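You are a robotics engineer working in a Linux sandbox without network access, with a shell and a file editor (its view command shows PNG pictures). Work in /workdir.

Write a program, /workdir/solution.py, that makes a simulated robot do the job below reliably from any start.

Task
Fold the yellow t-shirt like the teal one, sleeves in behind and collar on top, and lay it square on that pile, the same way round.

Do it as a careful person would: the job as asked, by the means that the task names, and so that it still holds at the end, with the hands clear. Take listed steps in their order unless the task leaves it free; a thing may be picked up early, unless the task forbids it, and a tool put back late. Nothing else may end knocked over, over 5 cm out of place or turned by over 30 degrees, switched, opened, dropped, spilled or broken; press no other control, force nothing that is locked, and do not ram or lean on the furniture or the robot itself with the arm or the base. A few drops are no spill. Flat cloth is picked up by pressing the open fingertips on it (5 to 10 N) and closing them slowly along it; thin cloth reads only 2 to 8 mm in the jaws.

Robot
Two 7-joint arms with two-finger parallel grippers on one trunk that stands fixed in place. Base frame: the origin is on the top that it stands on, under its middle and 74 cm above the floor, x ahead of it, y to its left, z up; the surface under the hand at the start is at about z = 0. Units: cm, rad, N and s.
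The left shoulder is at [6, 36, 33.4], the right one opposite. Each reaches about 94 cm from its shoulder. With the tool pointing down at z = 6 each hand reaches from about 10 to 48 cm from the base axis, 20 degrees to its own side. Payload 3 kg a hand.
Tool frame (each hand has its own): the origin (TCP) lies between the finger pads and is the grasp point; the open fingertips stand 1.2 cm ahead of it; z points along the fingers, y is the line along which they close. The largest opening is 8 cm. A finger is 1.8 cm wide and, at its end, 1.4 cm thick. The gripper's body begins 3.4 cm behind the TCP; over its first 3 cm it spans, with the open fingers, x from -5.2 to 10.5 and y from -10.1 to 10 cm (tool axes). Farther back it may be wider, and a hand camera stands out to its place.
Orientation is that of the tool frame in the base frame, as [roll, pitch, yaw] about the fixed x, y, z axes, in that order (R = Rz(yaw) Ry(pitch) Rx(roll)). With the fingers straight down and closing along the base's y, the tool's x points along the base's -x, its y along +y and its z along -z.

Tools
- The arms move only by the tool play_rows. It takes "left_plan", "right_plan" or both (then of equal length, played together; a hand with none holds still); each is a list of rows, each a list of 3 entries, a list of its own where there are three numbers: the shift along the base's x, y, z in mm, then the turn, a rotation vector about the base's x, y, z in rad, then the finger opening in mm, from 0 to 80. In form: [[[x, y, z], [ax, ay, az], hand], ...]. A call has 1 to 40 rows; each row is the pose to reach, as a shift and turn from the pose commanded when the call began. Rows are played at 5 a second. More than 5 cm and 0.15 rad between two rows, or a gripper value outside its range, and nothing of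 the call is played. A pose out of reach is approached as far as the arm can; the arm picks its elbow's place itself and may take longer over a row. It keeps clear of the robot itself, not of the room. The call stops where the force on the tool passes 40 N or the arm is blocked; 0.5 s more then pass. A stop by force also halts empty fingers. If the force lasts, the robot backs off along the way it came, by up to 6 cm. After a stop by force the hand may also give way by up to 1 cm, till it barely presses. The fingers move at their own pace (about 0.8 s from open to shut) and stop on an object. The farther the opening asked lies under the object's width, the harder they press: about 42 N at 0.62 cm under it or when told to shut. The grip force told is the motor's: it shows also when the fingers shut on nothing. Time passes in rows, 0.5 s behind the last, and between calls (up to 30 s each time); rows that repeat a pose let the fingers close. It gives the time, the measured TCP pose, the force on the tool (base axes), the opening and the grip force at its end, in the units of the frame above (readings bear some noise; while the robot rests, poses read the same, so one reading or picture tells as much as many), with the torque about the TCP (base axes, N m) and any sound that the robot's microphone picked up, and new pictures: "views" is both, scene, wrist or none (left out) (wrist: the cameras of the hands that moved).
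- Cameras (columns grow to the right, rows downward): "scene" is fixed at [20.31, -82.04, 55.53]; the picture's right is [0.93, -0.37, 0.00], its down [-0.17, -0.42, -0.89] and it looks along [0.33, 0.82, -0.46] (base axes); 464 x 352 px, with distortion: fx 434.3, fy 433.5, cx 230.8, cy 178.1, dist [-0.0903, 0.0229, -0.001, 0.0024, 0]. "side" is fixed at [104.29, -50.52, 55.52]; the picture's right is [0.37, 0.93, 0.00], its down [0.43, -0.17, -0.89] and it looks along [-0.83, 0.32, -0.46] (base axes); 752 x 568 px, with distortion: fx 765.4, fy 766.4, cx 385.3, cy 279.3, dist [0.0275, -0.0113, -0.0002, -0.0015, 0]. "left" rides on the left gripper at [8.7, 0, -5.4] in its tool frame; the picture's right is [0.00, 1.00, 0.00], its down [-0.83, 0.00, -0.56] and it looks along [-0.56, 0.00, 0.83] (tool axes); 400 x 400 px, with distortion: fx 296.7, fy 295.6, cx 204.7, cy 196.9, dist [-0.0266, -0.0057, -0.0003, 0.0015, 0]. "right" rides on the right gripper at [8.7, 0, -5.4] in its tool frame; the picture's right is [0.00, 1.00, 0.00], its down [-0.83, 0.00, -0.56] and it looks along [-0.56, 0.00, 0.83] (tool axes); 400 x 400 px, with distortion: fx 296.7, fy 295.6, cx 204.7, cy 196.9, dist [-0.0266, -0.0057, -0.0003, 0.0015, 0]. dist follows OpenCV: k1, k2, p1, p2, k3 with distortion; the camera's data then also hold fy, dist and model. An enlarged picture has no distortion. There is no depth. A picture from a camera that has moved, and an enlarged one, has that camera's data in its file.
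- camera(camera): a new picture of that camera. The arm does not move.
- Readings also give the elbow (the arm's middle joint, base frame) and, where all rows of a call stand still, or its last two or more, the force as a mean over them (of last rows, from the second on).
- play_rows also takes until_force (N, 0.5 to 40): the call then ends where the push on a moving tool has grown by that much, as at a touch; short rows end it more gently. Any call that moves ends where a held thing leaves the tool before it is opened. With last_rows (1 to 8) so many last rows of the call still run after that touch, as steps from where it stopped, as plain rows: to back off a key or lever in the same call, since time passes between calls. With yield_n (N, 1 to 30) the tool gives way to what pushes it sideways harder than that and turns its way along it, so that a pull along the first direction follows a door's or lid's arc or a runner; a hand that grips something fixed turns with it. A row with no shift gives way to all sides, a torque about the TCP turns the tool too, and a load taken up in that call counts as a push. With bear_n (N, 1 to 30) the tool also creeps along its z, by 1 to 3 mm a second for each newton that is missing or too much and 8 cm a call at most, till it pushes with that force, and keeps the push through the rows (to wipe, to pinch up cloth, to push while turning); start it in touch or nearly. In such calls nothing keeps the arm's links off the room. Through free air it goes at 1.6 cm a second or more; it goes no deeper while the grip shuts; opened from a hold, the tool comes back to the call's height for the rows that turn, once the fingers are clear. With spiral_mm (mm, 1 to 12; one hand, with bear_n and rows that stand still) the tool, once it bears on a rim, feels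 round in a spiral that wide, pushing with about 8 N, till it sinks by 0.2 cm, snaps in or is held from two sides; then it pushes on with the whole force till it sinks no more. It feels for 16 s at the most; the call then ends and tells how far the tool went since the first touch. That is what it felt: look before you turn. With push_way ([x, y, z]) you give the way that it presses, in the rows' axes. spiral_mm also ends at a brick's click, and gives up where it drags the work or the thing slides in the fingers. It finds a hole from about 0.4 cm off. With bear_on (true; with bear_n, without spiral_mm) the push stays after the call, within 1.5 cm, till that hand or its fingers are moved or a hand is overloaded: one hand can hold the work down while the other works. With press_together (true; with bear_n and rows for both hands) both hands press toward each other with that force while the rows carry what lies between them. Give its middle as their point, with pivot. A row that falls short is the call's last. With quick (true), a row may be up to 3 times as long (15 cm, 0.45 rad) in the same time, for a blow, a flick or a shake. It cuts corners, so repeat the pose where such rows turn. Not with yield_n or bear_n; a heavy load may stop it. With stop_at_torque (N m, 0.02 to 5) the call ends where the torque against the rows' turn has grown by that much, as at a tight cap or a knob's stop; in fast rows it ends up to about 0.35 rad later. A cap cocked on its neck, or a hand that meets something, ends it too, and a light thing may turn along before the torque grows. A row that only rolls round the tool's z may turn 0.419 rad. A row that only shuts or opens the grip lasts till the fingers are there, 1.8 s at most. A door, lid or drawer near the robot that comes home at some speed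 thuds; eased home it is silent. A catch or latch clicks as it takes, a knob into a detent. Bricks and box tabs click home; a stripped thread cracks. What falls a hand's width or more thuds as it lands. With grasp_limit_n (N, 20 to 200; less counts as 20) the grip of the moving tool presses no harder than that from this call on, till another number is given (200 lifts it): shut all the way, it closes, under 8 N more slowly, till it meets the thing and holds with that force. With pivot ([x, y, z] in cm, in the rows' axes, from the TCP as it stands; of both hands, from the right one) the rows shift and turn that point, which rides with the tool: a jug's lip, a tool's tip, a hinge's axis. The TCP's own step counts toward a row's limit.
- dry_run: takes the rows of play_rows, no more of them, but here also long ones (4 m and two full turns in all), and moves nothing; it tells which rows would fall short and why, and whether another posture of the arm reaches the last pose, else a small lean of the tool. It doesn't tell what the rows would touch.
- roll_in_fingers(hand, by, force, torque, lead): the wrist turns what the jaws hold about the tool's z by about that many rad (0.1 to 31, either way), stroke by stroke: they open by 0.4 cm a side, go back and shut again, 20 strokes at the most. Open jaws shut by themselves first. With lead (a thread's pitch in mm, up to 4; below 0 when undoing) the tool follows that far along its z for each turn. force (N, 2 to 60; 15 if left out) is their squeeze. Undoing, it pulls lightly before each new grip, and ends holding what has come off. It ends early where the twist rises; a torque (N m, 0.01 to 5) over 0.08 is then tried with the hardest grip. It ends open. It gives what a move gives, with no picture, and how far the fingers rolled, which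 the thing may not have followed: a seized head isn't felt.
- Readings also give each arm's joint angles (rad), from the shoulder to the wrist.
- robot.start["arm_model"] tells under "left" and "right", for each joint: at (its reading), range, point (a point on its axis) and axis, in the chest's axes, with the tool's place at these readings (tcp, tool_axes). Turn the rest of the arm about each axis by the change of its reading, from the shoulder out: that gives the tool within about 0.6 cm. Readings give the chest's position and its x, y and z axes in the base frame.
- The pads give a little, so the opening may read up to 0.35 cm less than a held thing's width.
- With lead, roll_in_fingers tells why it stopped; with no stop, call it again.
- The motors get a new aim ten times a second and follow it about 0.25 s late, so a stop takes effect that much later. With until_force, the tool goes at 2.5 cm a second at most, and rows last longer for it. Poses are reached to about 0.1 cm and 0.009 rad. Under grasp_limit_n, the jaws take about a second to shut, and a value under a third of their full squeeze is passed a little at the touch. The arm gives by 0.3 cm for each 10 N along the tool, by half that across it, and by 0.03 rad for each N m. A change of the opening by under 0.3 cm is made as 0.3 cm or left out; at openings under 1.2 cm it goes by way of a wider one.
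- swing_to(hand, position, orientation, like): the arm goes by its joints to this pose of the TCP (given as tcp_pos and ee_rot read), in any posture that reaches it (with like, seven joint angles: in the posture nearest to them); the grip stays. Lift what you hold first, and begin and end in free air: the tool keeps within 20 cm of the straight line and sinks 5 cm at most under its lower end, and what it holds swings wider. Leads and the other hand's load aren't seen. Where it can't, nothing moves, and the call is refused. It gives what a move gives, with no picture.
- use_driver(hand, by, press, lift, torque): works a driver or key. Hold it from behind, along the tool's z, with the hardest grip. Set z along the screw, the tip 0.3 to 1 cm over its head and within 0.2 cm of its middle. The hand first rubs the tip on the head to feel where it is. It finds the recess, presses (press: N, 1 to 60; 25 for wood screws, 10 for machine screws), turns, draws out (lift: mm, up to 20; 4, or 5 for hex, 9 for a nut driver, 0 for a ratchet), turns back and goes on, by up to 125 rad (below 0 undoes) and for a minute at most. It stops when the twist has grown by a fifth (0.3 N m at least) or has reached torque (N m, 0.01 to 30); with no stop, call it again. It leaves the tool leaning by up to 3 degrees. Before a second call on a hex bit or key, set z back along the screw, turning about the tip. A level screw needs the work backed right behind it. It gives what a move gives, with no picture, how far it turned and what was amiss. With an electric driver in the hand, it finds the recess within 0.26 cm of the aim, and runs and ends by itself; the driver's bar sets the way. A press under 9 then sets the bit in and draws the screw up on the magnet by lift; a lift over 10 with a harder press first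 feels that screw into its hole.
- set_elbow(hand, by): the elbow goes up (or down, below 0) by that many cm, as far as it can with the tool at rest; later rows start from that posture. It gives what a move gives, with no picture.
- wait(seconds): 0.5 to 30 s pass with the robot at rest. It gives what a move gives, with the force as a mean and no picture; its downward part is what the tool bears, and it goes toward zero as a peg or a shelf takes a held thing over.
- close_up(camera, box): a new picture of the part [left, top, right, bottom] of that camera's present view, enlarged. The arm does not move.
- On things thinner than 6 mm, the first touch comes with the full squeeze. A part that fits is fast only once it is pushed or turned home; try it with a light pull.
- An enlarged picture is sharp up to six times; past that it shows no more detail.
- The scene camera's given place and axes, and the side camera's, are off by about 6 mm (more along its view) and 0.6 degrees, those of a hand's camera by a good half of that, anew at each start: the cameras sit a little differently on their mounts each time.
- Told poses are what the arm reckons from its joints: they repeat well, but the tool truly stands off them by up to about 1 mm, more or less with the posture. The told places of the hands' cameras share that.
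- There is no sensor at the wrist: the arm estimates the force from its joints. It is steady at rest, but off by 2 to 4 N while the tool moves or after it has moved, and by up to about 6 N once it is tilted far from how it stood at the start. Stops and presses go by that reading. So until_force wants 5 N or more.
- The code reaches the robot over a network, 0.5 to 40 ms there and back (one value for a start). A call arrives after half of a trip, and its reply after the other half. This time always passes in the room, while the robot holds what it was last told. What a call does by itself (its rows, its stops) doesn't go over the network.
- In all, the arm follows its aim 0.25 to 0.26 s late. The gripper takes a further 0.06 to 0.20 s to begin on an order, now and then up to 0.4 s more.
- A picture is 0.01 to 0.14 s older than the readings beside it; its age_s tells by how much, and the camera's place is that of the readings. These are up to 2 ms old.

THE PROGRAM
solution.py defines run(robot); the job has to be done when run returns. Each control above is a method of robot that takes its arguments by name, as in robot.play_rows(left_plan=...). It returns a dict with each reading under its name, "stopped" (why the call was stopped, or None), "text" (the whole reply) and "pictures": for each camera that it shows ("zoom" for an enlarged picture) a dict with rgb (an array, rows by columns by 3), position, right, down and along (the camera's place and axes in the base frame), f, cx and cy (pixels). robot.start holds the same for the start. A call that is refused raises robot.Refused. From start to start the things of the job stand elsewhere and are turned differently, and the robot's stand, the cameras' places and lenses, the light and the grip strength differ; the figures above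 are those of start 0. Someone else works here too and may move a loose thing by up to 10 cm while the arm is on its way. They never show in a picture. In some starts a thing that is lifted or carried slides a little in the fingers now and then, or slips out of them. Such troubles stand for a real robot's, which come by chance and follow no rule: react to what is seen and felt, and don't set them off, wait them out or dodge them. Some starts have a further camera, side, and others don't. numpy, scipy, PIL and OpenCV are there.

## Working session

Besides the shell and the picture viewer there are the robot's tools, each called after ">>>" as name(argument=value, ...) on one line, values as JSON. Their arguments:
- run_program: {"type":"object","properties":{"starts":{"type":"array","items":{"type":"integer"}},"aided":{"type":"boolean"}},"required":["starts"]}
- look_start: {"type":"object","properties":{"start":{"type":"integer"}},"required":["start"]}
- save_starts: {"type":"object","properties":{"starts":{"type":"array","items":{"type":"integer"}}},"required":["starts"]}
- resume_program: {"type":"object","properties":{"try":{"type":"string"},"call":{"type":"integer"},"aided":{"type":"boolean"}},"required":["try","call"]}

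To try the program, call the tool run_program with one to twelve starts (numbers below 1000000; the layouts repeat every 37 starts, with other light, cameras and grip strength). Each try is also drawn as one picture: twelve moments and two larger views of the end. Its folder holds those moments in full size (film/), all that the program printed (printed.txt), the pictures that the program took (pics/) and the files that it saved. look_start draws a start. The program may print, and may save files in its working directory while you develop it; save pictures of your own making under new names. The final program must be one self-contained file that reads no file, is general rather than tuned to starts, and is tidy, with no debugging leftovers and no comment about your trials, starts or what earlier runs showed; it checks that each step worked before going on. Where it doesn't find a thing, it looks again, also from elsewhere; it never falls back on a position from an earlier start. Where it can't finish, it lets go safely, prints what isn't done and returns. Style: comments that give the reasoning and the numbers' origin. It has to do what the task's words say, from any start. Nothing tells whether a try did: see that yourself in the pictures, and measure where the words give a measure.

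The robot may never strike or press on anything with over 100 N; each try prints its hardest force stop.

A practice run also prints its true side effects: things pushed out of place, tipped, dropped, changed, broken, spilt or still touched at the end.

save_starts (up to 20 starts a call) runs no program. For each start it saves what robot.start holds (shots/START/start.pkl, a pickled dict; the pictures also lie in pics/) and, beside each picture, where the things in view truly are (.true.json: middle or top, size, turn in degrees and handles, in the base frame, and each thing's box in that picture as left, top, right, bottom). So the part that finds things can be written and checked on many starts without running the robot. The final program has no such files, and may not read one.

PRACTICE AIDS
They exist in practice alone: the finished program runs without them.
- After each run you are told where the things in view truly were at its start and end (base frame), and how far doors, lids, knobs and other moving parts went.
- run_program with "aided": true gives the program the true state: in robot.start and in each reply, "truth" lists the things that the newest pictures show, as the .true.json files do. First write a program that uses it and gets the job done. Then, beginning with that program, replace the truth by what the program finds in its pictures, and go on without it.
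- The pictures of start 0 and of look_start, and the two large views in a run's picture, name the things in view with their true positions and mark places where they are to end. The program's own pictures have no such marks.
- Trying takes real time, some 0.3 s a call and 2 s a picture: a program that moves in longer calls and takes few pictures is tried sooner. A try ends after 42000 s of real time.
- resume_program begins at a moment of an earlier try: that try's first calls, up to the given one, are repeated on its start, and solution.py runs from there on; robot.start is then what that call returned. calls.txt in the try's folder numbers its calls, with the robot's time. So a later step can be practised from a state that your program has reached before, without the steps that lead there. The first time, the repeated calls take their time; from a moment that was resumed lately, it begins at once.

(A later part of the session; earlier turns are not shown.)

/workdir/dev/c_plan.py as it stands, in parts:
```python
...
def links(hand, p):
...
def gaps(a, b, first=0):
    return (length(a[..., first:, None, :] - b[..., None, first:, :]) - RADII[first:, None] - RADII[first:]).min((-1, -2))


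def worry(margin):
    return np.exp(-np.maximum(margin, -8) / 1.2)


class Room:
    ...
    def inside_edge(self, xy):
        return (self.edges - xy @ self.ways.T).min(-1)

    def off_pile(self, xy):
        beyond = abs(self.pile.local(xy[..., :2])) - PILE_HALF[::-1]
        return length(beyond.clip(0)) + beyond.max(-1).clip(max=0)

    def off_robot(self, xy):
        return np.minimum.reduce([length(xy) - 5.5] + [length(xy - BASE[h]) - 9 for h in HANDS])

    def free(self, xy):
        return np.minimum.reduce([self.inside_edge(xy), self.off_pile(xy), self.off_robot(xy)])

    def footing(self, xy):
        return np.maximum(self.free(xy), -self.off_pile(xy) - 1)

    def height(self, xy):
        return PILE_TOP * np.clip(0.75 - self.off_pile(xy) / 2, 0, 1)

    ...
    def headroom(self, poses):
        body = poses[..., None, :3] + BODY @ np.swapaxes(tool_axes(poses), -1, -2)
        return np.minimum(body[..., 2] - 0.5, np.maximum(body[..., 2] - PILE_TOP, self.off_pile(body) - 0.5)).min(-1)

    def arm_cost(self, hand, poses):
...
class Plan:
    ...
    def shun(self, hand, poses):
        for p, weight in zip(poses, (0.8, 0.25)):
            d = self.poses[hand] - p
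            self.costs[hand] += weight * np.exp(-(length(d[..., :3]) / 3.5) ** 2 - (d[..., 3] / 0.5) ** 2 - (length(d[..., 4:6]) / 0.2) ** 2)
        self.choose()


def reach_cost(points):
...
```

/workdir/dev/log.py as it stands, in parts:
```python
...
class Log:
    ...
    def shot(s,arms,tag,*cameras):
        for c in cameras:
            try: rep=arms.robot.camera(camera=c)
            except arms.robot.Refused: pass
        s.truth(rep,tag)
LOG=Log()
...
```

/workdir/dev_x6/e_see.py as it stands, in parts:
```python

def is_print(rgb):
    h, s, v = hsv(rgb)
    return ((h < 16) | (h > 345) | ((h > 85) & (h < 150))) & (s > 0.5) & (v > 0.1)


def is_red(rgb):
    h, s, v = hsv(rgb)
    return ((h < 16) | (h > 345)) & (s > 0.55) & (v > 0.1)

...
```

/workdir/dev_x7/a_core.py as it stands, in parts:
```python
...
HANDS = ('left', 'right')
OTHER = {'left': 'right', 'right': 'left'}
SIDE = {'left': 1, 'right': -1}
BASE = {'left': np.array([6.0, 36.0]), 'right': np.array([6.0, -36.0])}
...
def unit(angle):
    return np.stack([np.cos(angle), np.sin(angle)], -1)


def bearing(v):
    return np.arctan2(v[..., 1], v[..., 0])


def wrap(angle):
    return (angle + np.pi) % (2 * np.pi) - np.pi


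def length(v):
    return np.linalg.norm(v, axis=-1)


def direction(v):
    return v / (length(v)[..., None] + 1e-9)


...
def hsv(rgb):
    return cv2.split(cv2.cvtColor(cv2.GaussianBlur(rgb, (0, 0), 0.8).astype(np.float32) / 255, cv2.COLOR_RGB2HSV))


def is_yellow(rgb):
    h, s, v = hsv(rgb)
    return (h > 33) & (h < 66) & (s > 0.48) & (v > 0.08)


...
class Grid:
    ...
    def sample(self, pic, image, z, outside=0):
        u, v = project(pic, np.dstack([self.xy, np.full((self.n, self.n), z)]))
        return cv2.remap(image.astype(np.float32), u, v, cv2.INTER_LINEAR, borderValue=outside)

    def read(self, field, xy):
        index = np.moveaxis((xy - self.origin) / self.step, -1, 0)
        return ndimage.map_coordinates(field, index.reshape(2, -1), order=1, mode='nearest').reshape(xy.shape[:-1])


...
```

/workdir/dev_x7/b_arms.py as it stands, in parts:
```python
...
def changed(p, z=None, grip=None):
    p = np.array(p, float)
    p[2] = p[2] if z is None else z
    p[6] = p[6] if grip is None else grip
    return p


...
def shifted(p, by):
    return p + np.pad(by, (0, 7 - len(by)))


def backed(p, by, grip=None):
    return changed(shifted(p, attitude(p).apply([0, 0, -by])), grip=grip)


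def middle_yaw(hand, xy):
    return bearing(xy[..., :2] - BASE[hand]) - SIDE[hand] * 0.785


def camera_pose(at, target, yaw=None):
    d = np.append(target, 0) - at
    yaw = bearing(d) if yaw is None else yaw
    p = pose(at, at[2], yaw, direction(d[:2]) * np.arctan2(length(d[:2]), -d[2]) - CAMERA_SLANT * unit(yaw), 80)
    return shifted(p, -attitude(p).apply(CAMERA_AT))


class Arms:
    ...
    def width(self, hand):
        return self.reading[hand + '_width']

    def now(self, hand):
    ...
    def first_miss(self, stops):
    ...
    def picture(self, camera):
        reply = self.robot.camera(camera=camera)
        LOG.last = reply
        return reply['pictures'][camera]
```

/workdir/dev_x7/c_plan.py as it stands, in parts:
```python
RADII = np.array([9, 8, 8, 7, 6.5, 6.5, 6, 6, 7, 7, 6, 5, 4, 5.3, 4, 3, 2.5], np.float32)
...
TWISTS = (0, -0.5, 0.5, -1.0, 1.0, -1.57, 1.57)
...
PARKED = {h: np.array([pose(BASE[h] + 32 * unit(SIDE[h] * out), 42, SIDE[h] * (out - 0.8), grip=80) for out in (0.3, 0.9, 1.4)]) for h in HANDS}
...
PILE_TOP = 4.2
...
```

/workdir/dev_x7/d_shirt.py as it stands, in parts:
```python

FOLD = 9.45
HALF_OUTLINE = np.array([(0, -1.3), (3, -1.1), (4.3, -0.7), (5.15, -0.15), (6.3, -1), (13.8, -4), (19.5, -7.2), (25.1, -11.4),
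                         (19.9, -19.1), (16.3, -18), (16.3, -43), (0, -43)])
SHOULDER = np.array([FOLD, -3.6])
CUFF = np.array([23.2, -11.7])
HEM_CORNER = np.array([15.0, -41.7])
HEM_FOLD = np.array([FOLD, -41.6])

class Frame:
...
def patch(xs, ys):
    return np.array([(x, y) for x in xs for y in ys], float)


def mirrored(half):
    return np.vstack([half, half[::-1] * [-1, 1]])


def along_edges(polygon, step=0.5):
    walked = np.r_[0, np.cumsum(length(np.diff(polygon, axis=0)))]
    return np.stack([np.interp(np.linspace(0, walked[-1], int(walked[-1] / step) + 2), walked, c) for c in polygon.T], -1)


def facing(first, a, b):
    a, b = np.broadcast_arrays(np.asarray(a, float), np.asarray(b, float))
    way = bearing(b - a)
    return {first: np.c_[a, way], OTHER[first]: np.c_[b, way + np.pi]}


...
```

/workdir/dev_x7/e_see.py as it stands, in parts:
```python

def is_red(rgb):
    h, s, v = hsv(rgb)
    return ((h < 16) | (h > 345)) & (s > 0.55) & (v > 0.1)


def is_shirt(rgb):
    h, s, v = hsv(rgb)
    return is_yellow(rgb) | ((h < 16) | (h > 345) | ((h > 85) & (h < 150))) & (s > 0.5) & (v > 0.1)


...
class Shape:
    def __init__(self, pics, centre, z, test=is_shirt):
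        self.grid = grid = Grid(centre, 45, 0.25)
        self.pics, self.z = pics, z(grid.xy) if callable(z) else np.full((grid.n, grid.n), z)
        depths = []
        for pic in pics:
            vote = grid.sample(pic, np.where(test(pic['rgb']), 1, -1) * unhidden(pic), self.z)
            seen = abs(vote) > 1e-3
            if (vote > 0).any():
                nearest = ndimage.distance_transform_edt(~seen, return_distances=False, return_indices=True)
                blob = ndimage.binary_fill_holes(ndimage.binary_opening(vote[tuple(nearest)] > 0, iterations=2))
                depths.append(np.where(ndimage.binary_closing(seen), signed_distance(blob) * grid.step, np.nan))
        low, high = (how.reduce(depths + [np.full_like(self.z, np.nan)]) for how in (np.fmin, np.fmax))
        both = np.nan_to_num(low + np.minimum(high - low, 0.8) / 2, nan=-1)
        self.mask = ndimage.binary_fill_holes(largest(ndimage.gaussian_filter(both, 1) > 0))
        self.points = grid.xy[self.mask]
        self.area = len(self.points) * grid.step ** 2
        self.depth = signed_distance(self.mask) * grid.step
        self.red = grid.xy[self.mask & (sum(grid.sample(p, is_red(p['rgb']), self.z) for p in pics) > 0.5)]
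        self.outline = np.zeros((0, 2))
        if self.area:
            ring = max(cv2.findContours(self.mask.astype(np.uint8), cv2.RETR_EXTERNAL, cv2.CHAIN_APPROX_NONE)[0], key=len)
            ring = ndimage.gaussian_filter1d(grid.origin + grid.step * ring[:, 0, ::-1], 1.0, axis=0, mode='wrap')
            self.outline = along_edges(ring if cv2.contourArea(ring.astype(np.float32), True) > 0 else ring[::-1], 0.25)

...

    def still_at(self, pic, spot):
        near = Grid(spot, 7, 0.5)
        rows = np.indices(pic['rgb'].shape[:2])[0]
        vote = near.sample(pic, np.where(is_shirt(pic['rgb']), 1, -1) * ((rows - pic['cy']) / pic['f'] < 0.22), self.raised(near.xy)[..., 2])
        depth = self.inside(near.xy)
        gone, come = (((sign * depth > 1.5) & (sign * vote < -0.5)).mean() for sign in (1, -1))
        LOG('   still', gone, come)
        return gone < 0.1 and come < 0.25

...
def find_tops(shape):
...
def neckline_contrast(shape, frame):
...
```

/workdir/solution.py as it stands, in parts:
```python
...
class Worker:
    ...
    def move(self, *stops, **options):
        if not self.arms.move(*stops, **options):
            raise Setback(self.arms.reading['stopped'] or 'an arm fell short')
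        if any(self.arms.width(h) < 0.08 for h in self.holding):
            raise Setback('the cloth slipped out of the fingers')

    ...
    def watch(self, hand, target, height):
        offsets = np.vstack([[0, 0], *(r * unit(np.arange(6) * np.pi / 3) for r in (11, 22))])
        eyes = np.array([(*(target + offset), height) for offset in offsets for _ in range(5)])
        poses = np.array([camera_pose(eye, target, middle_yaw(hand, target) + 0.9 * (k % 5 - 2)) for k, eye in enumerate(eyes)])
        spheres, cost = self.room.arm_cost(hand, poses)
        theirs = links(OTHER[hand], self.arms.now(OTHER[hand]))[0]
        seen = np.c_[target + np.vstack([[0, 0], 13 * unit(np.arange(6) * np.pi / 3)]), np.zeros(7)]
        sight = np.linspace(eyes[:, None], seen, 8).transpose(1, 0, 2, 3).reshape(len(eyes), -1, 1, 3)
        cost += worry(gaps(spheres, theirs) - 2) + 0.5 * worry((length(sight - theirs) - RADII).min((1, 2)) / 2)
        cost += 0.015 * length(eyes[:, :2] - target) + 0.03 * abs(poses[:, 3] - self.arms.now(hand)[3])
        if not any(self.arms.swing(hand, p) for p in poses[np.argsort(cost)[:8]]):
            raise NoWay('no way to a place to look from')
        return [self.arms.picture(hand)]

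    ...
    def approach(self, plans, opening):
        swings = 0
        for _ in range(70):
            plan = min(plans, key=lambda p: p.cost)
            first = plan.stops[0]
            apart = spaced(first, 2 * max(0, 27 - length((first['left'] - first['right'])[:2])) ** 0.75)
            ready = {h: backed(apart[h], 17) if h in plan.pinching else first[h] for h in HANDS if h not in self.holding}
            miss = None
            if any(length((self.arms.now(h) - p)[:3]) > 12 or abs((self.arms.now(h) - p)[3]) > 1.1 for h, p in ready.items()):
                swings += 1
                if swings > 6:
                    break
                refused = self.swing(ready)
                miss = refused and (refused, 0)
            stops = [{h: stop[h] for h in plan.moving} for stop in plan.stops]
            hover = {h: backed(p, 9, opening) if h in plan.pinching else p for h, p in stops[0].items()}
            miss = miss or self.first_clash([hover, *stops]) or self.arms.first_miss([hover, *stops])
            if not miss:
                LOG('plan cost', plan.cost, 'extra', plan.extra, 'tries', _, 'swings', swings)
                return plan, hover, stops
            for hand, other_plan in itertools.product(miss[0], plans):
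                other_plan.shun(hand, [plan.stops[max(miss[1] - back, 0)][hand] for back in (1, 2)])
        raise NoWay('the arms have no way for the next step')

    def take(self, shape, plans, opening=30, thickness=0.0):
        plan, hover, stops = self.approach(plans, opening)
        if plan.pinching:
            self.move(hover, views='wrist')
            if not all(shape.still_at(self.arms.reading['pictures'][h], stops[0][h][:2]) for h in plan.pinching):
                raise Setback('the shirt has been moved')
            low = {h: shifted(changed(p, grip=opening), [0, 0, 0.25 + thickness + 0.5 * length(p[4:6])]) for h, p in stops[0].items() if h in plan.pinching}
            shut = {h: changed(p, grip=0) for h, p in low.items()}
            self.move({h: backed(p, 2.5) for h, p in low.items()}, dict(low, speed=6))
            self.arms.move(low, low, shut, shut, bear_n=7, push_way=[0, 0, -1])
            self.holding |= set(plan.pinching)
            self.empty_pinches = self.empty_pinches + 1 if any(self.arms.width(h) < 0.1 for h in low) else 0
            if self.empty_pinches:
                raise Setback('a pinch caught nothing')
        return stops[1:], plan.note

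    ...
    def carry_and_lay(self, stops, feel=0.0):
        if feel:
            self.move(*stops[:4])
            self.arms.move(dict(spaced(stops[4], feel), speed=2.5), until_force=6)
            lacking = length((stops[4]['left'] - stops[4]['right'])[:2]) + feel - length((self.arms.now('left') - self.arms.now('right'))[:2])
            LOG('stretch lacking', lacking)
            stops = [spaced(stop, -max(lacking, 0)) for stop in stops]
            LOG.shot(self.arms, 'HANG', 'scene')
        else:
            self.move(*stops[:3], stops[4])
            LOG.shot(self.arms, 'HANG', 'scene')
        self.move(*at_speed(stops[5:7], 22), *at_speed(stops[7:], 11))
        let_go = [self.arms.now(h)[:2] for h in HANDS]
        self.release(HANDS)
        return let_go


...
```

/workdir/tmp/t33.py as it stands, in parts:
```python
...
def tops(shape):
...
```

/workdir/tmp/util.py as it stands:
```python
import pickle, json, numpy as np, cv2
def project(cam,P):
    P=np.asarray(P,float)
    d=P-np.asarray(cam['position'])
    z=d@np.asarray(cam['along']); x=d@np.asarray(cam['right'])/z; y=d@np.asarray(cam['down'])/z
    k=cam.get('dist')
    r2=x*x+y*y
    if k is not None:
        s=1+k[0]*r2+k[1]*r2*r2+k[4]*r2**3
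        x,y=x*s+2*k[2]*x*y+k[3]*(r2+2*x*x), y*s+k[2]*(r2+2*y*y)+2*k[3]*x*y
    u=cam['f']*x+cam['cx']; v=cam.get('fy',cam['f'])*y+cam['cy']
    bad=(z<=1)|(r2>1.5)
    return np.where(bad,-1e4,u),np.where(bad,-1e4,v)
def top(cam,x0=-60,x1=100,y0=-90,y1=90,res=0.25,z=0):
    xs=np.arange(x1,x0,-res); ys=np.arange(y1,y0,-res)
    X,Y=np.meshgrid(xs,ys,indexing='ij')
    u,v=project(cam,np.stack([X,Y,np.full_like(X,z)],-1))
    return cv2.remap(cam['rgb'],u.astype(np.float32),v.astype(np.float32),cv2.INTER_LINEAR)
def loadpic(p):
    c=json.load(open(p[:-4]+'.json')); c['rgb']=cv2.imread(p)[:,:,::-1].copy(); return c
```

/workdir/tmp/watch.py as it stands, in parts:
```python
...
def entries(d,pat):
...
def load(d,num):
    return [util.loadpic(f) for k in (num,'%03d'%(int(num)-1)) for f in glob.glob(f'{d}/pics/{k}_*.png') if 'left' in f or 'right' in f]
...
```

```bash
cd /workdir && python - <<'EOF'
p='/workdir/dev/d_shirt.py'
s=open(p).read()
head=s[:s.index("def facing")]
head=head.replace("FOLD = 9.45\n","FOLD = 9.1\nGRIP_LINE = FOLD + 1.8\n")
head=head.replace("SHOULDER = np.array([FOLD, -3.6])","SHOULDER = np.array([GRIP_LINE, -4.2])").replace("HEM_FOLD = np.array([FOLD, -41.6])","HEM_FOLD = np.array([GRIP_LINE, -41.6])")
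body='''def pair(hand, a, b):
    return dict(zip((hand, OTHER[hand]), np.broadcast_arrays(np.asarray(a, float), np.asarray(b, float))))


def either_way(a, b):
    return [(0, pair(hand, a, b)) for hand in HANDS]


def on_table(points):
    return np.c_[points, [1.5] * len(points)][:, None]


def placed(frame, tracks):
    return {h: frame(track) for h, track in tracks.items()}


def facing(tracks):
    return {h: np.c_[tracks[h], bearing(tracks[OTHER[h]] - tracks[h])] for h in HANDS}


def swept(tracks):
    ends = along_edges(np.hstack([track[:, :2] for track in tracks.values()]), 7)
    return np.linspace(ends[:, :2], ends[:, 2:], 7).reshape(-1, 2)


def trail(end, way, hang, drag):
    rows = np.array([(hang + drag, hang + 5), ((hang + drag) / 2 - 1.5, hang / 2 + 1), (5, 6.5), (0, 2.7)])
    return np.c_[end - rows[:, :1] * way, rows[:, 1]]


def side_tracks(drag, points=(SHOULDER, HEM_FOLD)):
    tracks = []
    for x, y in points:
        flap = max(x - GRIP_LINE, 0)
        tracks.append(np.vstack([trail((x, y), (1, 0), 35, drag)[:-1],
                                 (x - 0.3 * flap, y, 2.9 + 0.3 * flap), (x - flap, y, 2.8 + 0.62 * flap), (x - 2 * flap, y, 2.7)]))
    if all(x <= GRIP_LINE + 0.01 for x, _ in points):
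        tracks = [np.delete(track, [3, 4], 0) for track in tracks]
    return tracks


def end_tracks(kind, half, drag):
    y, way, hang = dict(shoulders=(-4.6, 1, 39), hem=(HEM_CORNER[1], -1, 42))[kind]
    return [trail((x, y), (0, way), hang, drag) for x in (half, -half)]


def arc(start, end, z, end_z):
    start, end = np.asarray(start, float), np.asarray(end, float)
    radius = max(length(end - start) / 2, 2)
    return np.array([(*(start + t * (end - start)), z + t * (end_z - z) + up * radius)
                     for t, up in ((0, 0), (0.17, 0.55), (0.5, 0.85), (0.83, 0.52), (1, 0))])


def pile_hand(room):
    return min(HANDS, key=lambda h: length(room.pile.origin - BASE[h]))


def corner_hand(room):
    return 'right' if room.pile.axes[0, 1] > 0 else 'left'


def landing(room, half, grip, hang, short):
    tracks = [room.pile(trail((x, grip + short), (0, -1), hang, LAND_DRAG)) for x in (-half, half)]
    touch = room.height(room.pile([0, grip + short + hang]))
    return pair(corner_hand(room), *(track + np.outer([touch, (touch + PILE_TOP) / 2, PILE_TOP, PILE_TOP], [0, 0, 1]) for track in tracks))


LAND_DRAG = 4
Lay = collections.namedtuple('Lay', 'tracks bare pinches loose later cost drag sign', defaults=((), 0, 0, 1))
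Site = collections.namedtuple('Site', 'total cost frame lay')


def cone_lays(hand):
    held = (0, 37, 22)
    tracks = pair(hand, [(0, 4, 51), held, held], [(0, -12, 75), (0, -3, 1.5), (0, 6, 1.5)])
    return [Lay(tracks, patch((-3, 3), (-3, 7)), np.array([(0.0, 2)]), patch((-6, 6), (15, 30)))]


def wide_lays(hand):
    for drag, short, sign in itertools.product((4, 9, 14), (0, 8), (1, -1)):
        rows = np.array([(0, short - 32 - drag, 37), (0, short - 15 - drag / 2, 18), (0, min(short - 4, -1), 6 + max(short - 3, 0)), (0, 0, 2.6)])
        shoulders = np.array([(20.4, short - 12.9), (1.6, short - 27.8)])
        top = np.array([(17, -21), (10, -27), (-13, -30), (-14, -21), (-8, -12), (8, -12)]) + [0, short]
        yield Lay(pair(hand, rows + [23, 0, 0], rows - [23, 0, 0]), np.array([(-23.0, 0), (-17, -6), (17, -6)]), shoulders, top,
                  [either_way(*on_table(shoulders))], 0.06 * (14 - drag) + 0.07 * short, drag, sign)


def side_lays(hand, room):
    far = np.array([CUFF, HEM_CORNER, SHOULDER]) * [-1, 1]
    flap = pair(hand, *(arc(p, (-2 * FOLD - p[0], p[1]), 1.5, 3)[::2] for p in far[:2]))
    half = either_way(*(arc((x, -41.9), (x, -6), 1.5, 4)[[0, 2, 3, 4]] for x in (8.3, -8.3)))
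    for drag, sign in itertools.product((4, 9, 14), (1, -1)):
        corners = pair(corner_hand(room), *on_table([(sign * 8.5, -21), (-sign * 8.5, -21)]))
        yield Lay(pair(hand, *side_tracks(drag)), patch((-FOLD, 0, FOLD), np.linspace(-43, 0, 9)), far, patch([-16.3], np.linspace(-43, -5, 6)),
                  [[(0, flap)], half, [(0, corners)]], 0.06 * (14 - drag), drag, sign)


def end_lays(hand, kind, side_sites):
    grips = [SHOULDER, HEM_FOLD]
    least = min(site.total for site in side_sites.values())
    later = [[(site.total - least, pair(h, *on_table(grips) * [-sign, 1, 1])) for (h, sign), site in side_sites.items()]]
    if kind == 'shoulders':
        later.append(either_way(*on_table([HEM_CORNER, HEM_CORNER * [-1, 1]])))
    for drag in (3, 7, 11):
        yield Lay(pair(hand, *end_tracks(kind, 12 if kind == 'shoulders' else 15, drag)), patch((-8, 0, 8), np.linspace(-38, -8, 6)),
                  mirrored(np.array(grips)), mirrored(np.array([(16.3, -43), (16.3, -30), (18, -18), (18, -6), (5, 0)])), later, 0.08 * (11 - drag), drag)


def find_sites(room, lays, count):
    spots = patch(np.arange(8, 66, 2.0), np.arange(-44, 45, 2.0))
    spots = spots[room.free(spots) > 1]
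    found = []
    for lay, angle in itertools.product(lays, np.radians(np.arange(0, 360, 10))):
        turned = Frame((0, 0), angle, lay.sign)
        if direction(turned(lay.tracks['left'][-1] - lay.tracks['right'][-1])[:2])[1] < -0.45:
            continue
        origins = spots - turned(lay.bare.mean(0))
        cost = lay.cost + worry(room.free(origins[:, None] + turned(lay.bare)).min(1) - 0.5)
        origins, cost = np.c_[origins, 0 * cost][cost < 5, None], cost[cost < 5]
        if not len(cost):
            continue
        at = lambda points: origins[..., :2] + turned(points)
        cost += (worry(room.footing(at(lay.pinches)) - 1.5).clip(max=3) + 0.6 * (room.off_pile(at(lay.pinches)) < 0)).sum(1)
        cost += 1.5 * (1 - np.clip(room.free(at(lay.loose)) / 4 + 0.5, 0, 1)).mean(1)
        cost += worry(room.off_robot(at(swept(lay.tracks))).min(1) - 1)
        ends = at([track[-1, :2] for track in lay.tracks.values()])
        cost += worry(room.inside_edge(ends).min(1) / 2 + 2) + worry(room.off_pile(ends).min(1) - 3).clip(max=1.5)
        reach = lambda tracks: reach_cost({h: origins + turned(track) for h, track in tracks.items()}).max(1) / 2
        total = cost + reach(lay.tracks) + sum(np.min([extra + reach(tracks) for extra, tracks in step], 0) for step in lay.later)
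        found += [Site(total[i], cost[i], Frame(origins[i, 0, :2], angle, lay.sign), lay) for i in np.argsort(total)[:5:2]]
    rated = []
    for _, cost, frame, lay in sorted(found, key=lambda site: site.total)[:count]:
        arms = lambda tracks, pinching=HANDS: Plan(room, facing(placed(frame, tracks)), pinching, twists=TWISTS[:3]).cost
        cost += sum(min(extra + arms(tracks) for extra, tracks in step) for step in lay.later)
        rated.append(Site(cost + arms(lay.tracks, ()), cost, frame, lay))
    return sorted(rated, key=lambda site: site.total)
'''
open(p,'w').write(head+body)
EOF
cat > tmp/t60.py <<'EOF'
import sys,pickle,time,numpy as np
src=''.join(open(f'/workdir/dev/{f}.py').read() for f in ('a_core','b_arms','c_plan','d_shirt'))
exec(src)
L=pickle.load(open('/workdir/tmp/layouts.pkl','rb')); L[25].update(ways=L[26]['ways'],edges=L[26]['edges'])
def room_of(n):
    l=L[n]; e=l['edges'].copy()
    if n==21: e[2]=5
    elif l['pile'][1]<0: e[1]=120-e[3]
    else: e[2]=120-e[0]
    return Room(l['ways'],e,Frame(l['pile'][:2],l['collar']))
def show(room,s):
    parts=[round(min(e+Plan(room,facing(placed(s.frame,t)),twists=TWISTS[:3]).cost for e,t in st),1) for st in s.lay.later]
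    return f"{s.total:.1f} @{s.frame([0,-21.5]).round().tolist()} {np.degrees(s.frame.angle):.0f} s{s.frame.sign} d{s.lay.drag} own{s.total-s.cost:.1f} {[float(p) for p in parts]}"
if __name__=='__main__':
  for n in map(int,sys.argv[1:]):
    room=room_of(n); t=time.time()
    print(n,'land',[(s,round(float(Plan(room,facing(landing(room,8.5,-10,21.5,s)),(),twists=TWISTS[:3]).cost),1)) for s in ((0,11,13,15,17,19,21) if pile_hand(room)=='right' else (0,))])
    side={}
    for h in HANDS:
        ss=find_sites(room,side_lays(h,room),40)
        for sign in (1,-1):
            b=[s for s in ss if s.frame.sign==sign]
            if b: side[h,sign]=b[0]; print('   side',h,show(room,b[0]))
    t1=time.time()
    for kind in ('shoulders','hem'):
        for h in HANDS:
            ss=find_sites(room,end_lays(h,kind,side),15)
            if ss: print('   ',kind,h,show(room,ss[0]))
    print('   cpu',round(t1-t,1),round(time.time()-t1,1))
EOF
OMP_NUM_THREADS=1 python tmp/t60.py 0 15 35 2 5 8 21
```

```text
0 land [(0, 75.0), (11, 0.8), (13, 0.3), (15, 0.1), (17, 0.1), (19, 0.1), (21, 0.1)]
   side left 0.9 @[42.0, -6.0] 140 s1 d4 own0.1 [0.0, 0.0, 0.0]
   side left 1.0 @[32.0, -14.0] 140 s-1 d14 own0.1 [0.0, 0.2, 0.6]
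   side right 1.5 @[26.0, -6.0] 230 s1 d9 own0.4 [0.1, 0.5, 0.0]
   side right 3.1 @[38.0, -14.0] 240 s-1 d4 own0.1 [0.2, 0.1, 0.2]
    shoulders left 0.6 @[31.0, -9.0] 160 s1 d11 own0.3 [0.3, 0.0]
    shoulders right 0.9 @[45.0, -15.0] 310 s1 d11 own0.1 [0.6, 0.1]
    hem left 0.2 @[41.0, -17.0] 150 s1 d11 own0.1 [0.1]
    hem right 0.5 @[31.0, -9.0] 340 s1 d11 own0.4 [0.1]
   cpu 9.1 6.5
15 land [(0, 507.0), (11, 1.7), (13, 0.5), (15, 0.2), (17, 0.2), (19, 0.1), (21, 0.1)]
   side left 1.6 @[40.0, -10.0] 130 s1 d4 own0.2 [0.1, 0.1, 0.0]
   side left 1.9 @[30.0, -16.0] 150 s-1 d14 own0.4 [0.0, 0.4, 0.8]
   side right 2.0 @[36.0, -20.0] 300 s1 d14 own0.1 [0.0, 0.2, 0.6]
   side right 5.7 @[42.0, -24.0] 230 s-1 d9 own0.2 [0.3, 0.2, 0.2]
    shoulders left 1.0 @[29.0, -9.0] 150 s1 d11 own0.3 [0.4, 0.1]
    shoulders right 1.1 @[41.0, -21.0] 310 s1 d7 own0.1 [0.4, 0.2]
    hem left 0.6 @[39.0, -19.0] 140 s1 d7 own0.1 [0.1]
    hem right 1.2 @[31.0, -13.0] 320 s1 d3 own0.4 [0.1]
   cpu 6.5 6.8
35 land [(0, 513.1), (11, 9.9), (13, 4.9), (15, 1.8), (17, 1.3), (19, 0.6), (21, 0.2)]
   side left 1.5 @[40.0, -10.0] 130 s1 d4 own0.2 [0.1, 0.1, 0.0]
   side left 1.6 @[34.0, -18.0] 150 s-1 d14 own0.2 [0.0, 0.4, 0.6]
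   side right 1.6 @[36.0, -20.0] 300 s1 d14 own0.1 [0.0, 0.2, 0.6]
   side right 3.5 @[42.0, -24.0] 230 s-1 d9 own0.2 [0.3, 0.2, 0.2]
    shoulders left 1.1 @[33.0, -13.0] 150 s1 d3 own0.2 [0.1, 0.0]
    shoulders right 0.7 @[41.0, -19.0] 310 s1 d7 own0.1 [0.1, 0.2]
    hem left 0.5 @[39.0, -19.0] 150 s1 d11 own0.1 [0.1]
    hem right 1.2 @[31.0, -13.0] 320 s1 d3 own0.4 [0.1]
   cpu 6.5 6.4
2 land [(0, 0.1)]
   side left 5.8 @[22.0, 4.0] 100 s-1 d14 own0.9 [0.2, 0.5, 1.2]
   side right 6.3 @[22.0, 0.0] 280 s1 d14 own0.5 [0.8, 2.2, 0.3]
    shoulders left 3.1 @[23.0, 5.0] 110 s1 d11 own1.1 [0.5, 0.3]
    shoulders right 4.1 @[23.0, 5.0] 110 s1 d11 own2.1 [0.5, 0.3]
    hem left 6.7 @[27.0, 3.0] 290 s1 d7 own2.5 [0.9]
    hem right 4.6 @[27.0, 3.0] 290 s1 d11 own0.7 [0.9]
   cpu 7.3 5.5
5 land [(0, 0.1)]
   side left 3.6 @[38.0, 4.0] 40 s1 d4 own0.3 [0.4, 0.2, 0.0]
   side left 5.4 @[28.0, 16.0] 30 s-1 d14 own0.5 [0.1, 1.2, 0.9]
   side right 3.5 @[28.0, 14.0] 220 s1 d14 own0.2 [0.1, 0.8, 0.9]
   side right 3.7 @[36.0, 4.0] 220 s-1 d4 own0.3 [0.3, 0.2, 0.7]
    shoulders left 1.6 @[27.0, 11.0] 210 s1 d7 own0.7 [0.2, 0.3]
    shoulders right 3.0 @[29.0, 15.0] 30 s1 d3 own0.1 [0.4, 1.2]
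    hem left 2.4 @[31.0, 13.0] 210 s1 d3 own0.1 [0.1]
    hem right 2.0 @[29.0, 11.0] 30 s1 d7 own1.0 [0.4]
   cpu 7.2 5.2
8 land [(0, 0.1)]
   side left 5.0 @[26.0, 4.0] 130 s-1 d14 own0.5 [0.3, 0.6, 0.9]
   side right 6.6 @[22.0, 0.0] 280 s1 d14 own0.5 [0.7, 1.4, 0.2]
    shoulders left 2.4 @[23.0, 7.0] 120 s1 d11 own1.0 [0.7, 0.3]
    shoulders right 3.5 @[23.0, 5.0] 110 s1 d11 own2.1 [0.4, 0.2]
    hem left 5.4 @[27.0, 5.0] 290 s1 d11 own2.2 [2.0]
    hem right 4.0 @[27.0, 5.0] 300 s1 d11 own0.7 [2.3]
   cpu 5.3 4.0
21 land [(0, 0.0)]
   side left 1.5 @[40.0, -10.0] 0 s1 d9 own0.2 [0.1, 0.6, 0.0]
   side left 1.2 @[36.0, -10.0] 100 s-1 d14 own0.3 [0.0, 0.4, 0.4]
   side right 0.9 @[36.0, -16.0] 300 s1 d14 own0.1 [0.1, 0.2, 0.5]
    shoulders left 0.5 @[38.0, -4.0] 180 s1 d11 own0.1 [0.4, 0.0]
    shoulders right 0.3 @[41.0, -13.0] 290 s1 d11 own0.1 [0.0, 0.2]
    hem left 0.5 @[39.0, -11.0] 110 s1 d11 own0.1 [0.3]
    hem right 0.5 @[42.0, -4.0] 0 s1 d11 own0.2 [0.2]
   cpu 7.9 7.4
```

```bash
cd /workdir && cat > dev/f_moves.py <<'EOF'


class Setback(Exception):
    pass


class NoWay(Setback):
    pass


def at_speed(stops, speed):
    return [dict(stop, speed=speed) for stop in stops]


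def spaced(stop, more):
    return {h: shifted(stop[h], more / 2 * direction((stop[h] - stop[OTHER[h]])[:2])) for h in HANDS}


def carried(grips, tracks):
    t = np.array([0.08, 0.35, 0.7, 1])
    start, end = np.array([grips[h] for h in HANDS]), np.array([tracks[h][0] for h in HANDS])
    across = [(left - right)[:2] for left, right in (start, end)]
    turns = [np.pi / 2 + wrap(bearing(d) - np.pi / 2) for d in across]
    half = min(length(start[0] - start[1]), length(across[1])) / 2 * unit(turns[0] + t * (turns[1] - turns[0]))
    middle = (np.outer(1 - t, start.mean(0)) + np.outer(t, end.mean(0)))[:, :2]
    z = np.maximum(end[0, 2] * np.array([0.42, 0.8, 1, 1]), start[:, 2].max())
    return {h: np.vstack([grips[h], np.c_[middle + SIDE[h] * half, z], tracks[h]]) for h in HANDS}


class Worker:
    def __init__(self, robot):
        self.arms = Arms(robot)
        self.holding = set()
        self.room = None
        self.empty_pinches = self.alarms = 0
        self.dice = np.random.default_rng(0)

    def move(self, *stops, **options):
        if not self.arms.move(*stops, **options):
            raise Setback(self.arms.reading['stopped'] or 'an arm fell short')
        if any(self.arms.width(h) < 0.08 for h in self.holding):
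            raise Setback('the cloth slipped out of the fingers')

    def swing(self, goal):
        todo = list(goal)
        for _ in range(2):
            todo = [h for h in todo if not self.arms.swing(h, goal[h])]
        if todo and len(goal) == 2:
            first, second = todo[0], OTHER[todo[0]]
            if any(self.arms.swing(second, p) for p in PARKED[second]):
                todo = [h for h in (first, second) if not self.arms.swing(h, goal[h])]
        return todo

    def look(self, target):
        for ahead, apart in ((15, 27), (22, 32), (12, 38)):
            if not self.swing({h: camera_pose(np.array([0.5 * target[0] + ahead, 0.6 * target[1] + apart * SIDE[h], 56]), target) for h in HANDS}):
                break
        return [self.arms.picture(h) for h in HANDS]

    def watch(self, hand, target, height):
        offsets = np.vstack([[0, 0], *(r * unit(np.arange(6) * np.pi / 3) for r in (11, 22))])
        eyes = np.array([(*(target + offset), height) for offset in offsets for _ in range(5)])
        poses = np.array([camera_pose(eye, target, middle_yaw(hand, target) + 0.9 * (k % 5 - 2)) for k, eye in enumerate(eyes)])
        spheres, cost = self.room.arm_cost(hand, poses)
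        theirs = links(OTHER[hand], self.arms.now(OTHER[hand]))[0]
        seen = np.c_[target + np.vstack([[0, 0], 13 * unit(np.arange(6) * np.pi / 3)]), np.zeros(7)]
        sight = np.linspace(eyes[:, None], seen, 8).transpose(1, 0, 2, 3).reshape(len(eyes), -1, 1, 3)
        cost += worry(gaps(spheres, theirs) - 2) + 0.5 * worry((length(sight - theirs) - RADII).min((1, 2)) / 2)
        cost += 0.015 * length(eyes[:, :2] - target) + 0.03 * abs(poses[:, 3] - self.arms.now(hand)[3])
        if not any(self.arms.swing(hand, p) for p in poses[np.argsort(cost)[:8]]):
            raise NoWay('no way to a place to look from')
        return [self.arms.picture(hand)]

    def first_clash(self, stops):
        steps, ends = self.arms.steps(stops)
        poses = {h: np.array([step.get(h, self.arms.now(h)) for step in steps]) for h in HANDS}
        meet = gaps(*(links(h, poses[h])[0] for h in HANDS), first=11) < 0
        for hands, bad in [(HANDS, meet)] + [([h], self.room.headroom(poses[h]) < 0) for h in steps[0]]:
            if bad[2:].any():
                LOG('   clash', hands, 'stop', int(np.searchsorted(ends, 2 + bad[2:].argmax())))
                return hands, int(np.searchsorted(ends, 2 + bad[2:].argmax()))
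        return None

    def ready_poses(self, plan, variety):
        offsets = np.vstack([[0, 0], *(r * unit(np.arange(6) * np.pi / 3) for r in (4, 8))])
        poses, spheres, costs = {}, {}, {}
        for h, first in plan.stops[0].items():
            above = [shifted(backed(first, up), offset) for up in (17, 24) for offset in offsets]
            poses[h] = np.array([self.arms.now(h)] if h in self.holding else above if h in plan.pinching else [first])
            spheres[h], cost = self.room.arm_cost(h, poses[h])
            costs[h] = (cost + worry(links(h, poses[h])[1] - 23) + worry(length(poses[h][:, :2]) - 16)
                        + 0.03 * length(poses[h][:, :3] - first[:3]) + variety * self.dice.random(len(cost)))
        total = costs['left'][:, None] + costs['right'] + worry((gaps(spheres['left'][:, None], spheres['right']) - 3) / 2)
        return {h: poses[h][k] for h, k in zip(HANDS, np.unravel_index(total.argmin(), total.shape)) if h not in self.holding}

    def approach(self, plans, opening):
        swings = 0
        for attempt in range(60):
            plan = min(plans, key=lambda p: p.cost)
            ready, miss = self.ready_poses(plan, 0.15 * swings), None
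            if attempt % 12 == 11 or any(length((self.arms.now(h) - p)[:3]) > 13 or abs((self.arms.now(h) - p)[3]) > 1.1 for h, p in ready.items()):
                swings += 1
                if swings > 8:
                    break
                refused = self.swing(ready)
                miss = refused and (refused, 0)
            stops = [{h: stop[h] for h in plan.moving} for stop in plan.stops]
            hover = {h: backed(p, 9, opening) if h in plan.pinching else p for h, p in stops[0].items()}
            miss = miss or self.first_clash([hover, *stops]) or self.arms.first_miss([hover, *stops])
            if not miss:
                LOG('plan cost', plan.cost, 'extra', plan.extra, 'tries', attempt, 'swings', swings)
                return plan, hover, stops
            for hand, other_plan in itertools.product(miss[0], plans):
                other_plan.shun(hand, [plan.stops[max(miss[1] - back, 0)][hand] for back in (1, 2)])
        raise NoWay('the arms have no way for the next step')

    def take(self, shape, plans, opening=30, thickness=0.0):
        if not plans:
            raise NoWay('no place to take the cloth to')
        plan, hover, stops = self.approach(plans, opening)
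        if plan.pinching:
            self.move(hover, views='wrist')
            moved = any(shape.change(self.arms.reading['pictures'][h], stops[0][h][:2]) > 0.15 * (1 + self.alarms) for h in plan.pinching)
            self.alarms = self.alarms + 1 if moved else 0
            if moved:
                raise Setback('the shirt has been moved')
            low = {h: shifted(changed(p, grip=opening), [0, 0, 0.12 + thickness + 0.5 * length(p[4:6])]) for h, p in stops[0].items() if h in plan.pinching}
            shut = {h: changed(p, grip=0) for h, p in low.items()}
            self.move({h: backed(p, 2.5) for h, p in low.items()}, dict(low, speed=6))
            self.arms.move(low, low, shut, shut, bear_n=7, push_way=[0, 0, -1])
            self.holding |= set(plan.pinching)
            self.empty_pinches = self.empty_pinches + 1 if any(self.arms.width(h) < 0.14 for h in low) else 0
            if self.empty_pinches:
                raise Setback('a pinch caught nothing')
        return stops[1:], plan.note

    def release(self, hands, opening=32):
        self.holding -= set(hands)
        if hands:
            opened = {h: changed(self.arms.now(h), grip=opening) for h in hands}
            self.arms.move(opened, {h: backed(p, 4) for h, p in opened.items()}, {h: backed(p, 12, 80) for h, p in opened.items()})

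    def carry_and_lay(self, stops, feel=0.0, speeds=(23, 22, 11)):
        if feel:
            self.move(*at_speed(stops[:4], speeds[0]))
            self.arms.move(dict(spaced(stops[4], feel), speed=2.5), until_force=6)
            lacking = length((stops[4]['left'] - stops[4]['right'])[:2]) + feel - length((self.arms.now('left') - self.arms.now('right'))[:2])
            LOG('stretch lacking', lacking)
            stops = [spaced(stop, -max(lacking, 0)) for stop in stops]
        else:
            self.move(*at_speed([*stops[:3], stops[4]], speeds[0]))
        LOG.shot(self.arms, 'HANG', 'scene')
        self.move(*at_speed(stops[5:7], speeds[1]), *at_speed(stops[7:], speeds[2]))
        let_go = [self.arms.now(h)[:2] for h in HANDS]
        self.release(HANDS)
        return let_go
EOF
python - <<'EOF'
p='/workdir/dev/e_see.py'
s=open(p).read()
s=s.replace('''def is_red(rgb):
    h, s, v = hsv(rgb)
    return ((h < 16) | (h > 345)) & (s > 0.55) & (v > 0.1)


def is_shirt(rgb):
    h, s, v = hsv(rgb)
    return is_yellow(rgb) | ((h < 16) | (h > 345) | ((h > 85) & (h < 150))) & (s > 0.5) & (v > 0.1)
''','''def is_print(rgb):
    h, s, v = hsv(rgb)
    return ((h < 16) | (h > 345) | ((h > 85) & (h < 150))) & (s > 0.5) & (v > 0.1)


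def is_shirt(rgb):
    return is_yellow(rgb) | is_print(rgb)
''')
s=s.replace("""        self.red = grid.xy[self.mask & (sum(grid.sample(p, is_red(p['rgb']), self.z) for p in pics) > 0.5)]
""","""        self.printed = ((self.depth > 2) & (sum(grid.sample(p, is_print(p['rgb']), self.z) for p in pics) > 0.5)).sum() * grid.step ** 2
""")
s=s.replace("def still_at(self","def change(self").replace("return gone < 0.1 and come < 0.25","return max(gone, come / 2)")
open(p,'w').write(s)
EOF
cat > tmp/t61.py <<'EOF'
import sys,glob,numpy as np
sys.path.insert(0,'/workdir/tmp')
src=''.join(open(f'/workdir/dev/{f}.py').read() for f in ('a_core','b_arms','c_plan','d_shirt','e_see'))
exec(src)
import watch
for d in sorted(glob.glob('/workdir/runs/016_start*')):
    o=[]
    for tag,num,tr in watch.entries(d,'LOOK (open|side|strip)'):
        pics=watch.load(d,num); c=np.array(tr)[:,:2].mean(0)
        sh=Shape(pics,c,0.5); tops=find_tops(sh)
        o.append(f"{num}:{sh.printed:.1f}/"+(f"{neckline_contrast(sh,tops[0][1]):.3f}" if tops else '-'))
    print(d[-7:],*o)
EOF
OMP_NUM_THREADS=1 python tmp/t61.py
```

```text
_start0 034:19.6/0.049 054:0.0/0.000 071:0.9/0.000 089:0.0/0.000 106:8.9/0.000 122:0.0/0.000 138:3.2/0.000 166:0.0/-
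_start1 034:0.0/- 060:1.5/0.046 098:0.0/- 127:0.0/- 152:8.1/0.000 174:0.0/- 231:0.0/0.000
start11 035:0.0/- 063:0.0/0.072 082:0.0/0.000 098:0.0/0.000 123:0.0/0.050 141:0.0/0.000 156:0.0/0.000
start12 036:23.0/0.043 056:0.0/0.000 073:0.0/0.000 090:0.0/0.000 104:0.0/-
start15 035:28.1/0.081 054:0.0/0.000 071:4.9/0.052 088:0.0/0.000 102:0.0/-
start21 041:27.7/-
_start3 036:35.1/0.063 055:0.0/0.000 070:0.0/-
start30 036:27.9/0.068 055:0.0/0.000 072:0.1/0.000 089:0.0/0.000 106:0.6/0.000 119:2.1/-
_start4 034:21.7/0.054 053:0.0/0.000 070:2.1/0.048 087:0.0/0.000 104:1.3/0.033 120:0.0/0.000 134:0.0/-
_start5 035:0.0/- 091:0.0/- 135:0.0/0.001 148:0.0/0.000 166:3.0/0.029 192:6.4/-
_start8 035:0.0/0.000 054:0.0/0.045 088:5.4/- 115:0.0/0.000 132:0.6/0.050 151:0.0/0.000 163:0.0/0.001 177:0.0/-
_start9 035:23.8/0.049 054:0.0/0.000 069:0.0/- 143:0.0/- 170:0.0/- 196:0.0/0.052
```

```bash
cd /workdir && python - <<'EOF'
p='/workdir/dev/e_see.py'
s=open(p).read()
s=s.replace('''def is_print(rgb):
    h, s, v = hsv(rgb)
    return ((h < 16) | (h > 345) | ((h > 85) & (h < 150))) & (s > 0.5) & (v > 0.1)


def is_shirt(rgb):
    return is_yellow(rgb) | is_print(rgb)
''','''def is_print(rgb, saturation=0.3):
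    h, s, v = hsv(rgb)
    return ((h < 20) | (h > 345) | ((h > 74) & (h < 150))) & (s > saturation) & (v > 0.1)


def is_shirt(rgb):
    return is_yellow(rgb) | is_print(rgb, 0.55)
''')
open(p,'w').write(s)
EOF
OMP_NUM_THREADS=1 python tmp/t61.py
```

```text
_start0 034:21.4/0.049 054:0.0/0.000 071:4.3/0.000 089:0.0/0.000 106:14.4/0.000 122:0.0/0.000 138:8.4/0.000 166:0.0/-
_start1 034:0.0/- 060:9.9/0.046 098:0.0/- 127:0.0/- 152:9.9/0.000 174:0.0/- 231:0.0/0.000
start11 035:0.0/- 063:0.0/0.072 082:0.0/0.000 098:0.0/0.000 123:0.0/0.050 141:0.0/0.000 156:0.0/0.000
start12 036:32.7/0.043 056:0.0/0.000 073:12.0/0.000 090:0.0/0.000 104:0.0/-
start15 035:32.9/0.081 054:0.0/0.000 071:7.4/0.052 088:0.0/0.000 102:0.0/-
start21 041:35.3/-
_start3 036:42.4/0.063 055:0.0/0.000 070:0.0/-
start30 036:43.6/0.068 055:0.0/0.000 072:8.7/0.000 089:0.0/0.000 106:10.8/0.000 119:4.7/-
_start4 034:36.8/0.054 053:0.0/0.000 070:9.1/0.048 087:0.0/0.000 104:5.9/0.033 120:0.0/0.000 134:0.0/-
_start5 035:0.0/- 091:0.0/- 135:0.0/0.001 148:0.0/0.000 166:5.6/0.029 192:12.5/-
_start8 035:0.0/0.000 054:0.0/0.045 088:6.4/- 115:0.0/0.000 132:6.1/0.050 151:0.0/0.000 163:0.0/0.001 177:0.0/-
_start9 035:35.7/0.049 054:0.0/0.000 069:0.0/- 143:0.0/- 170:0.0/- 196:0.0/0.052
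```

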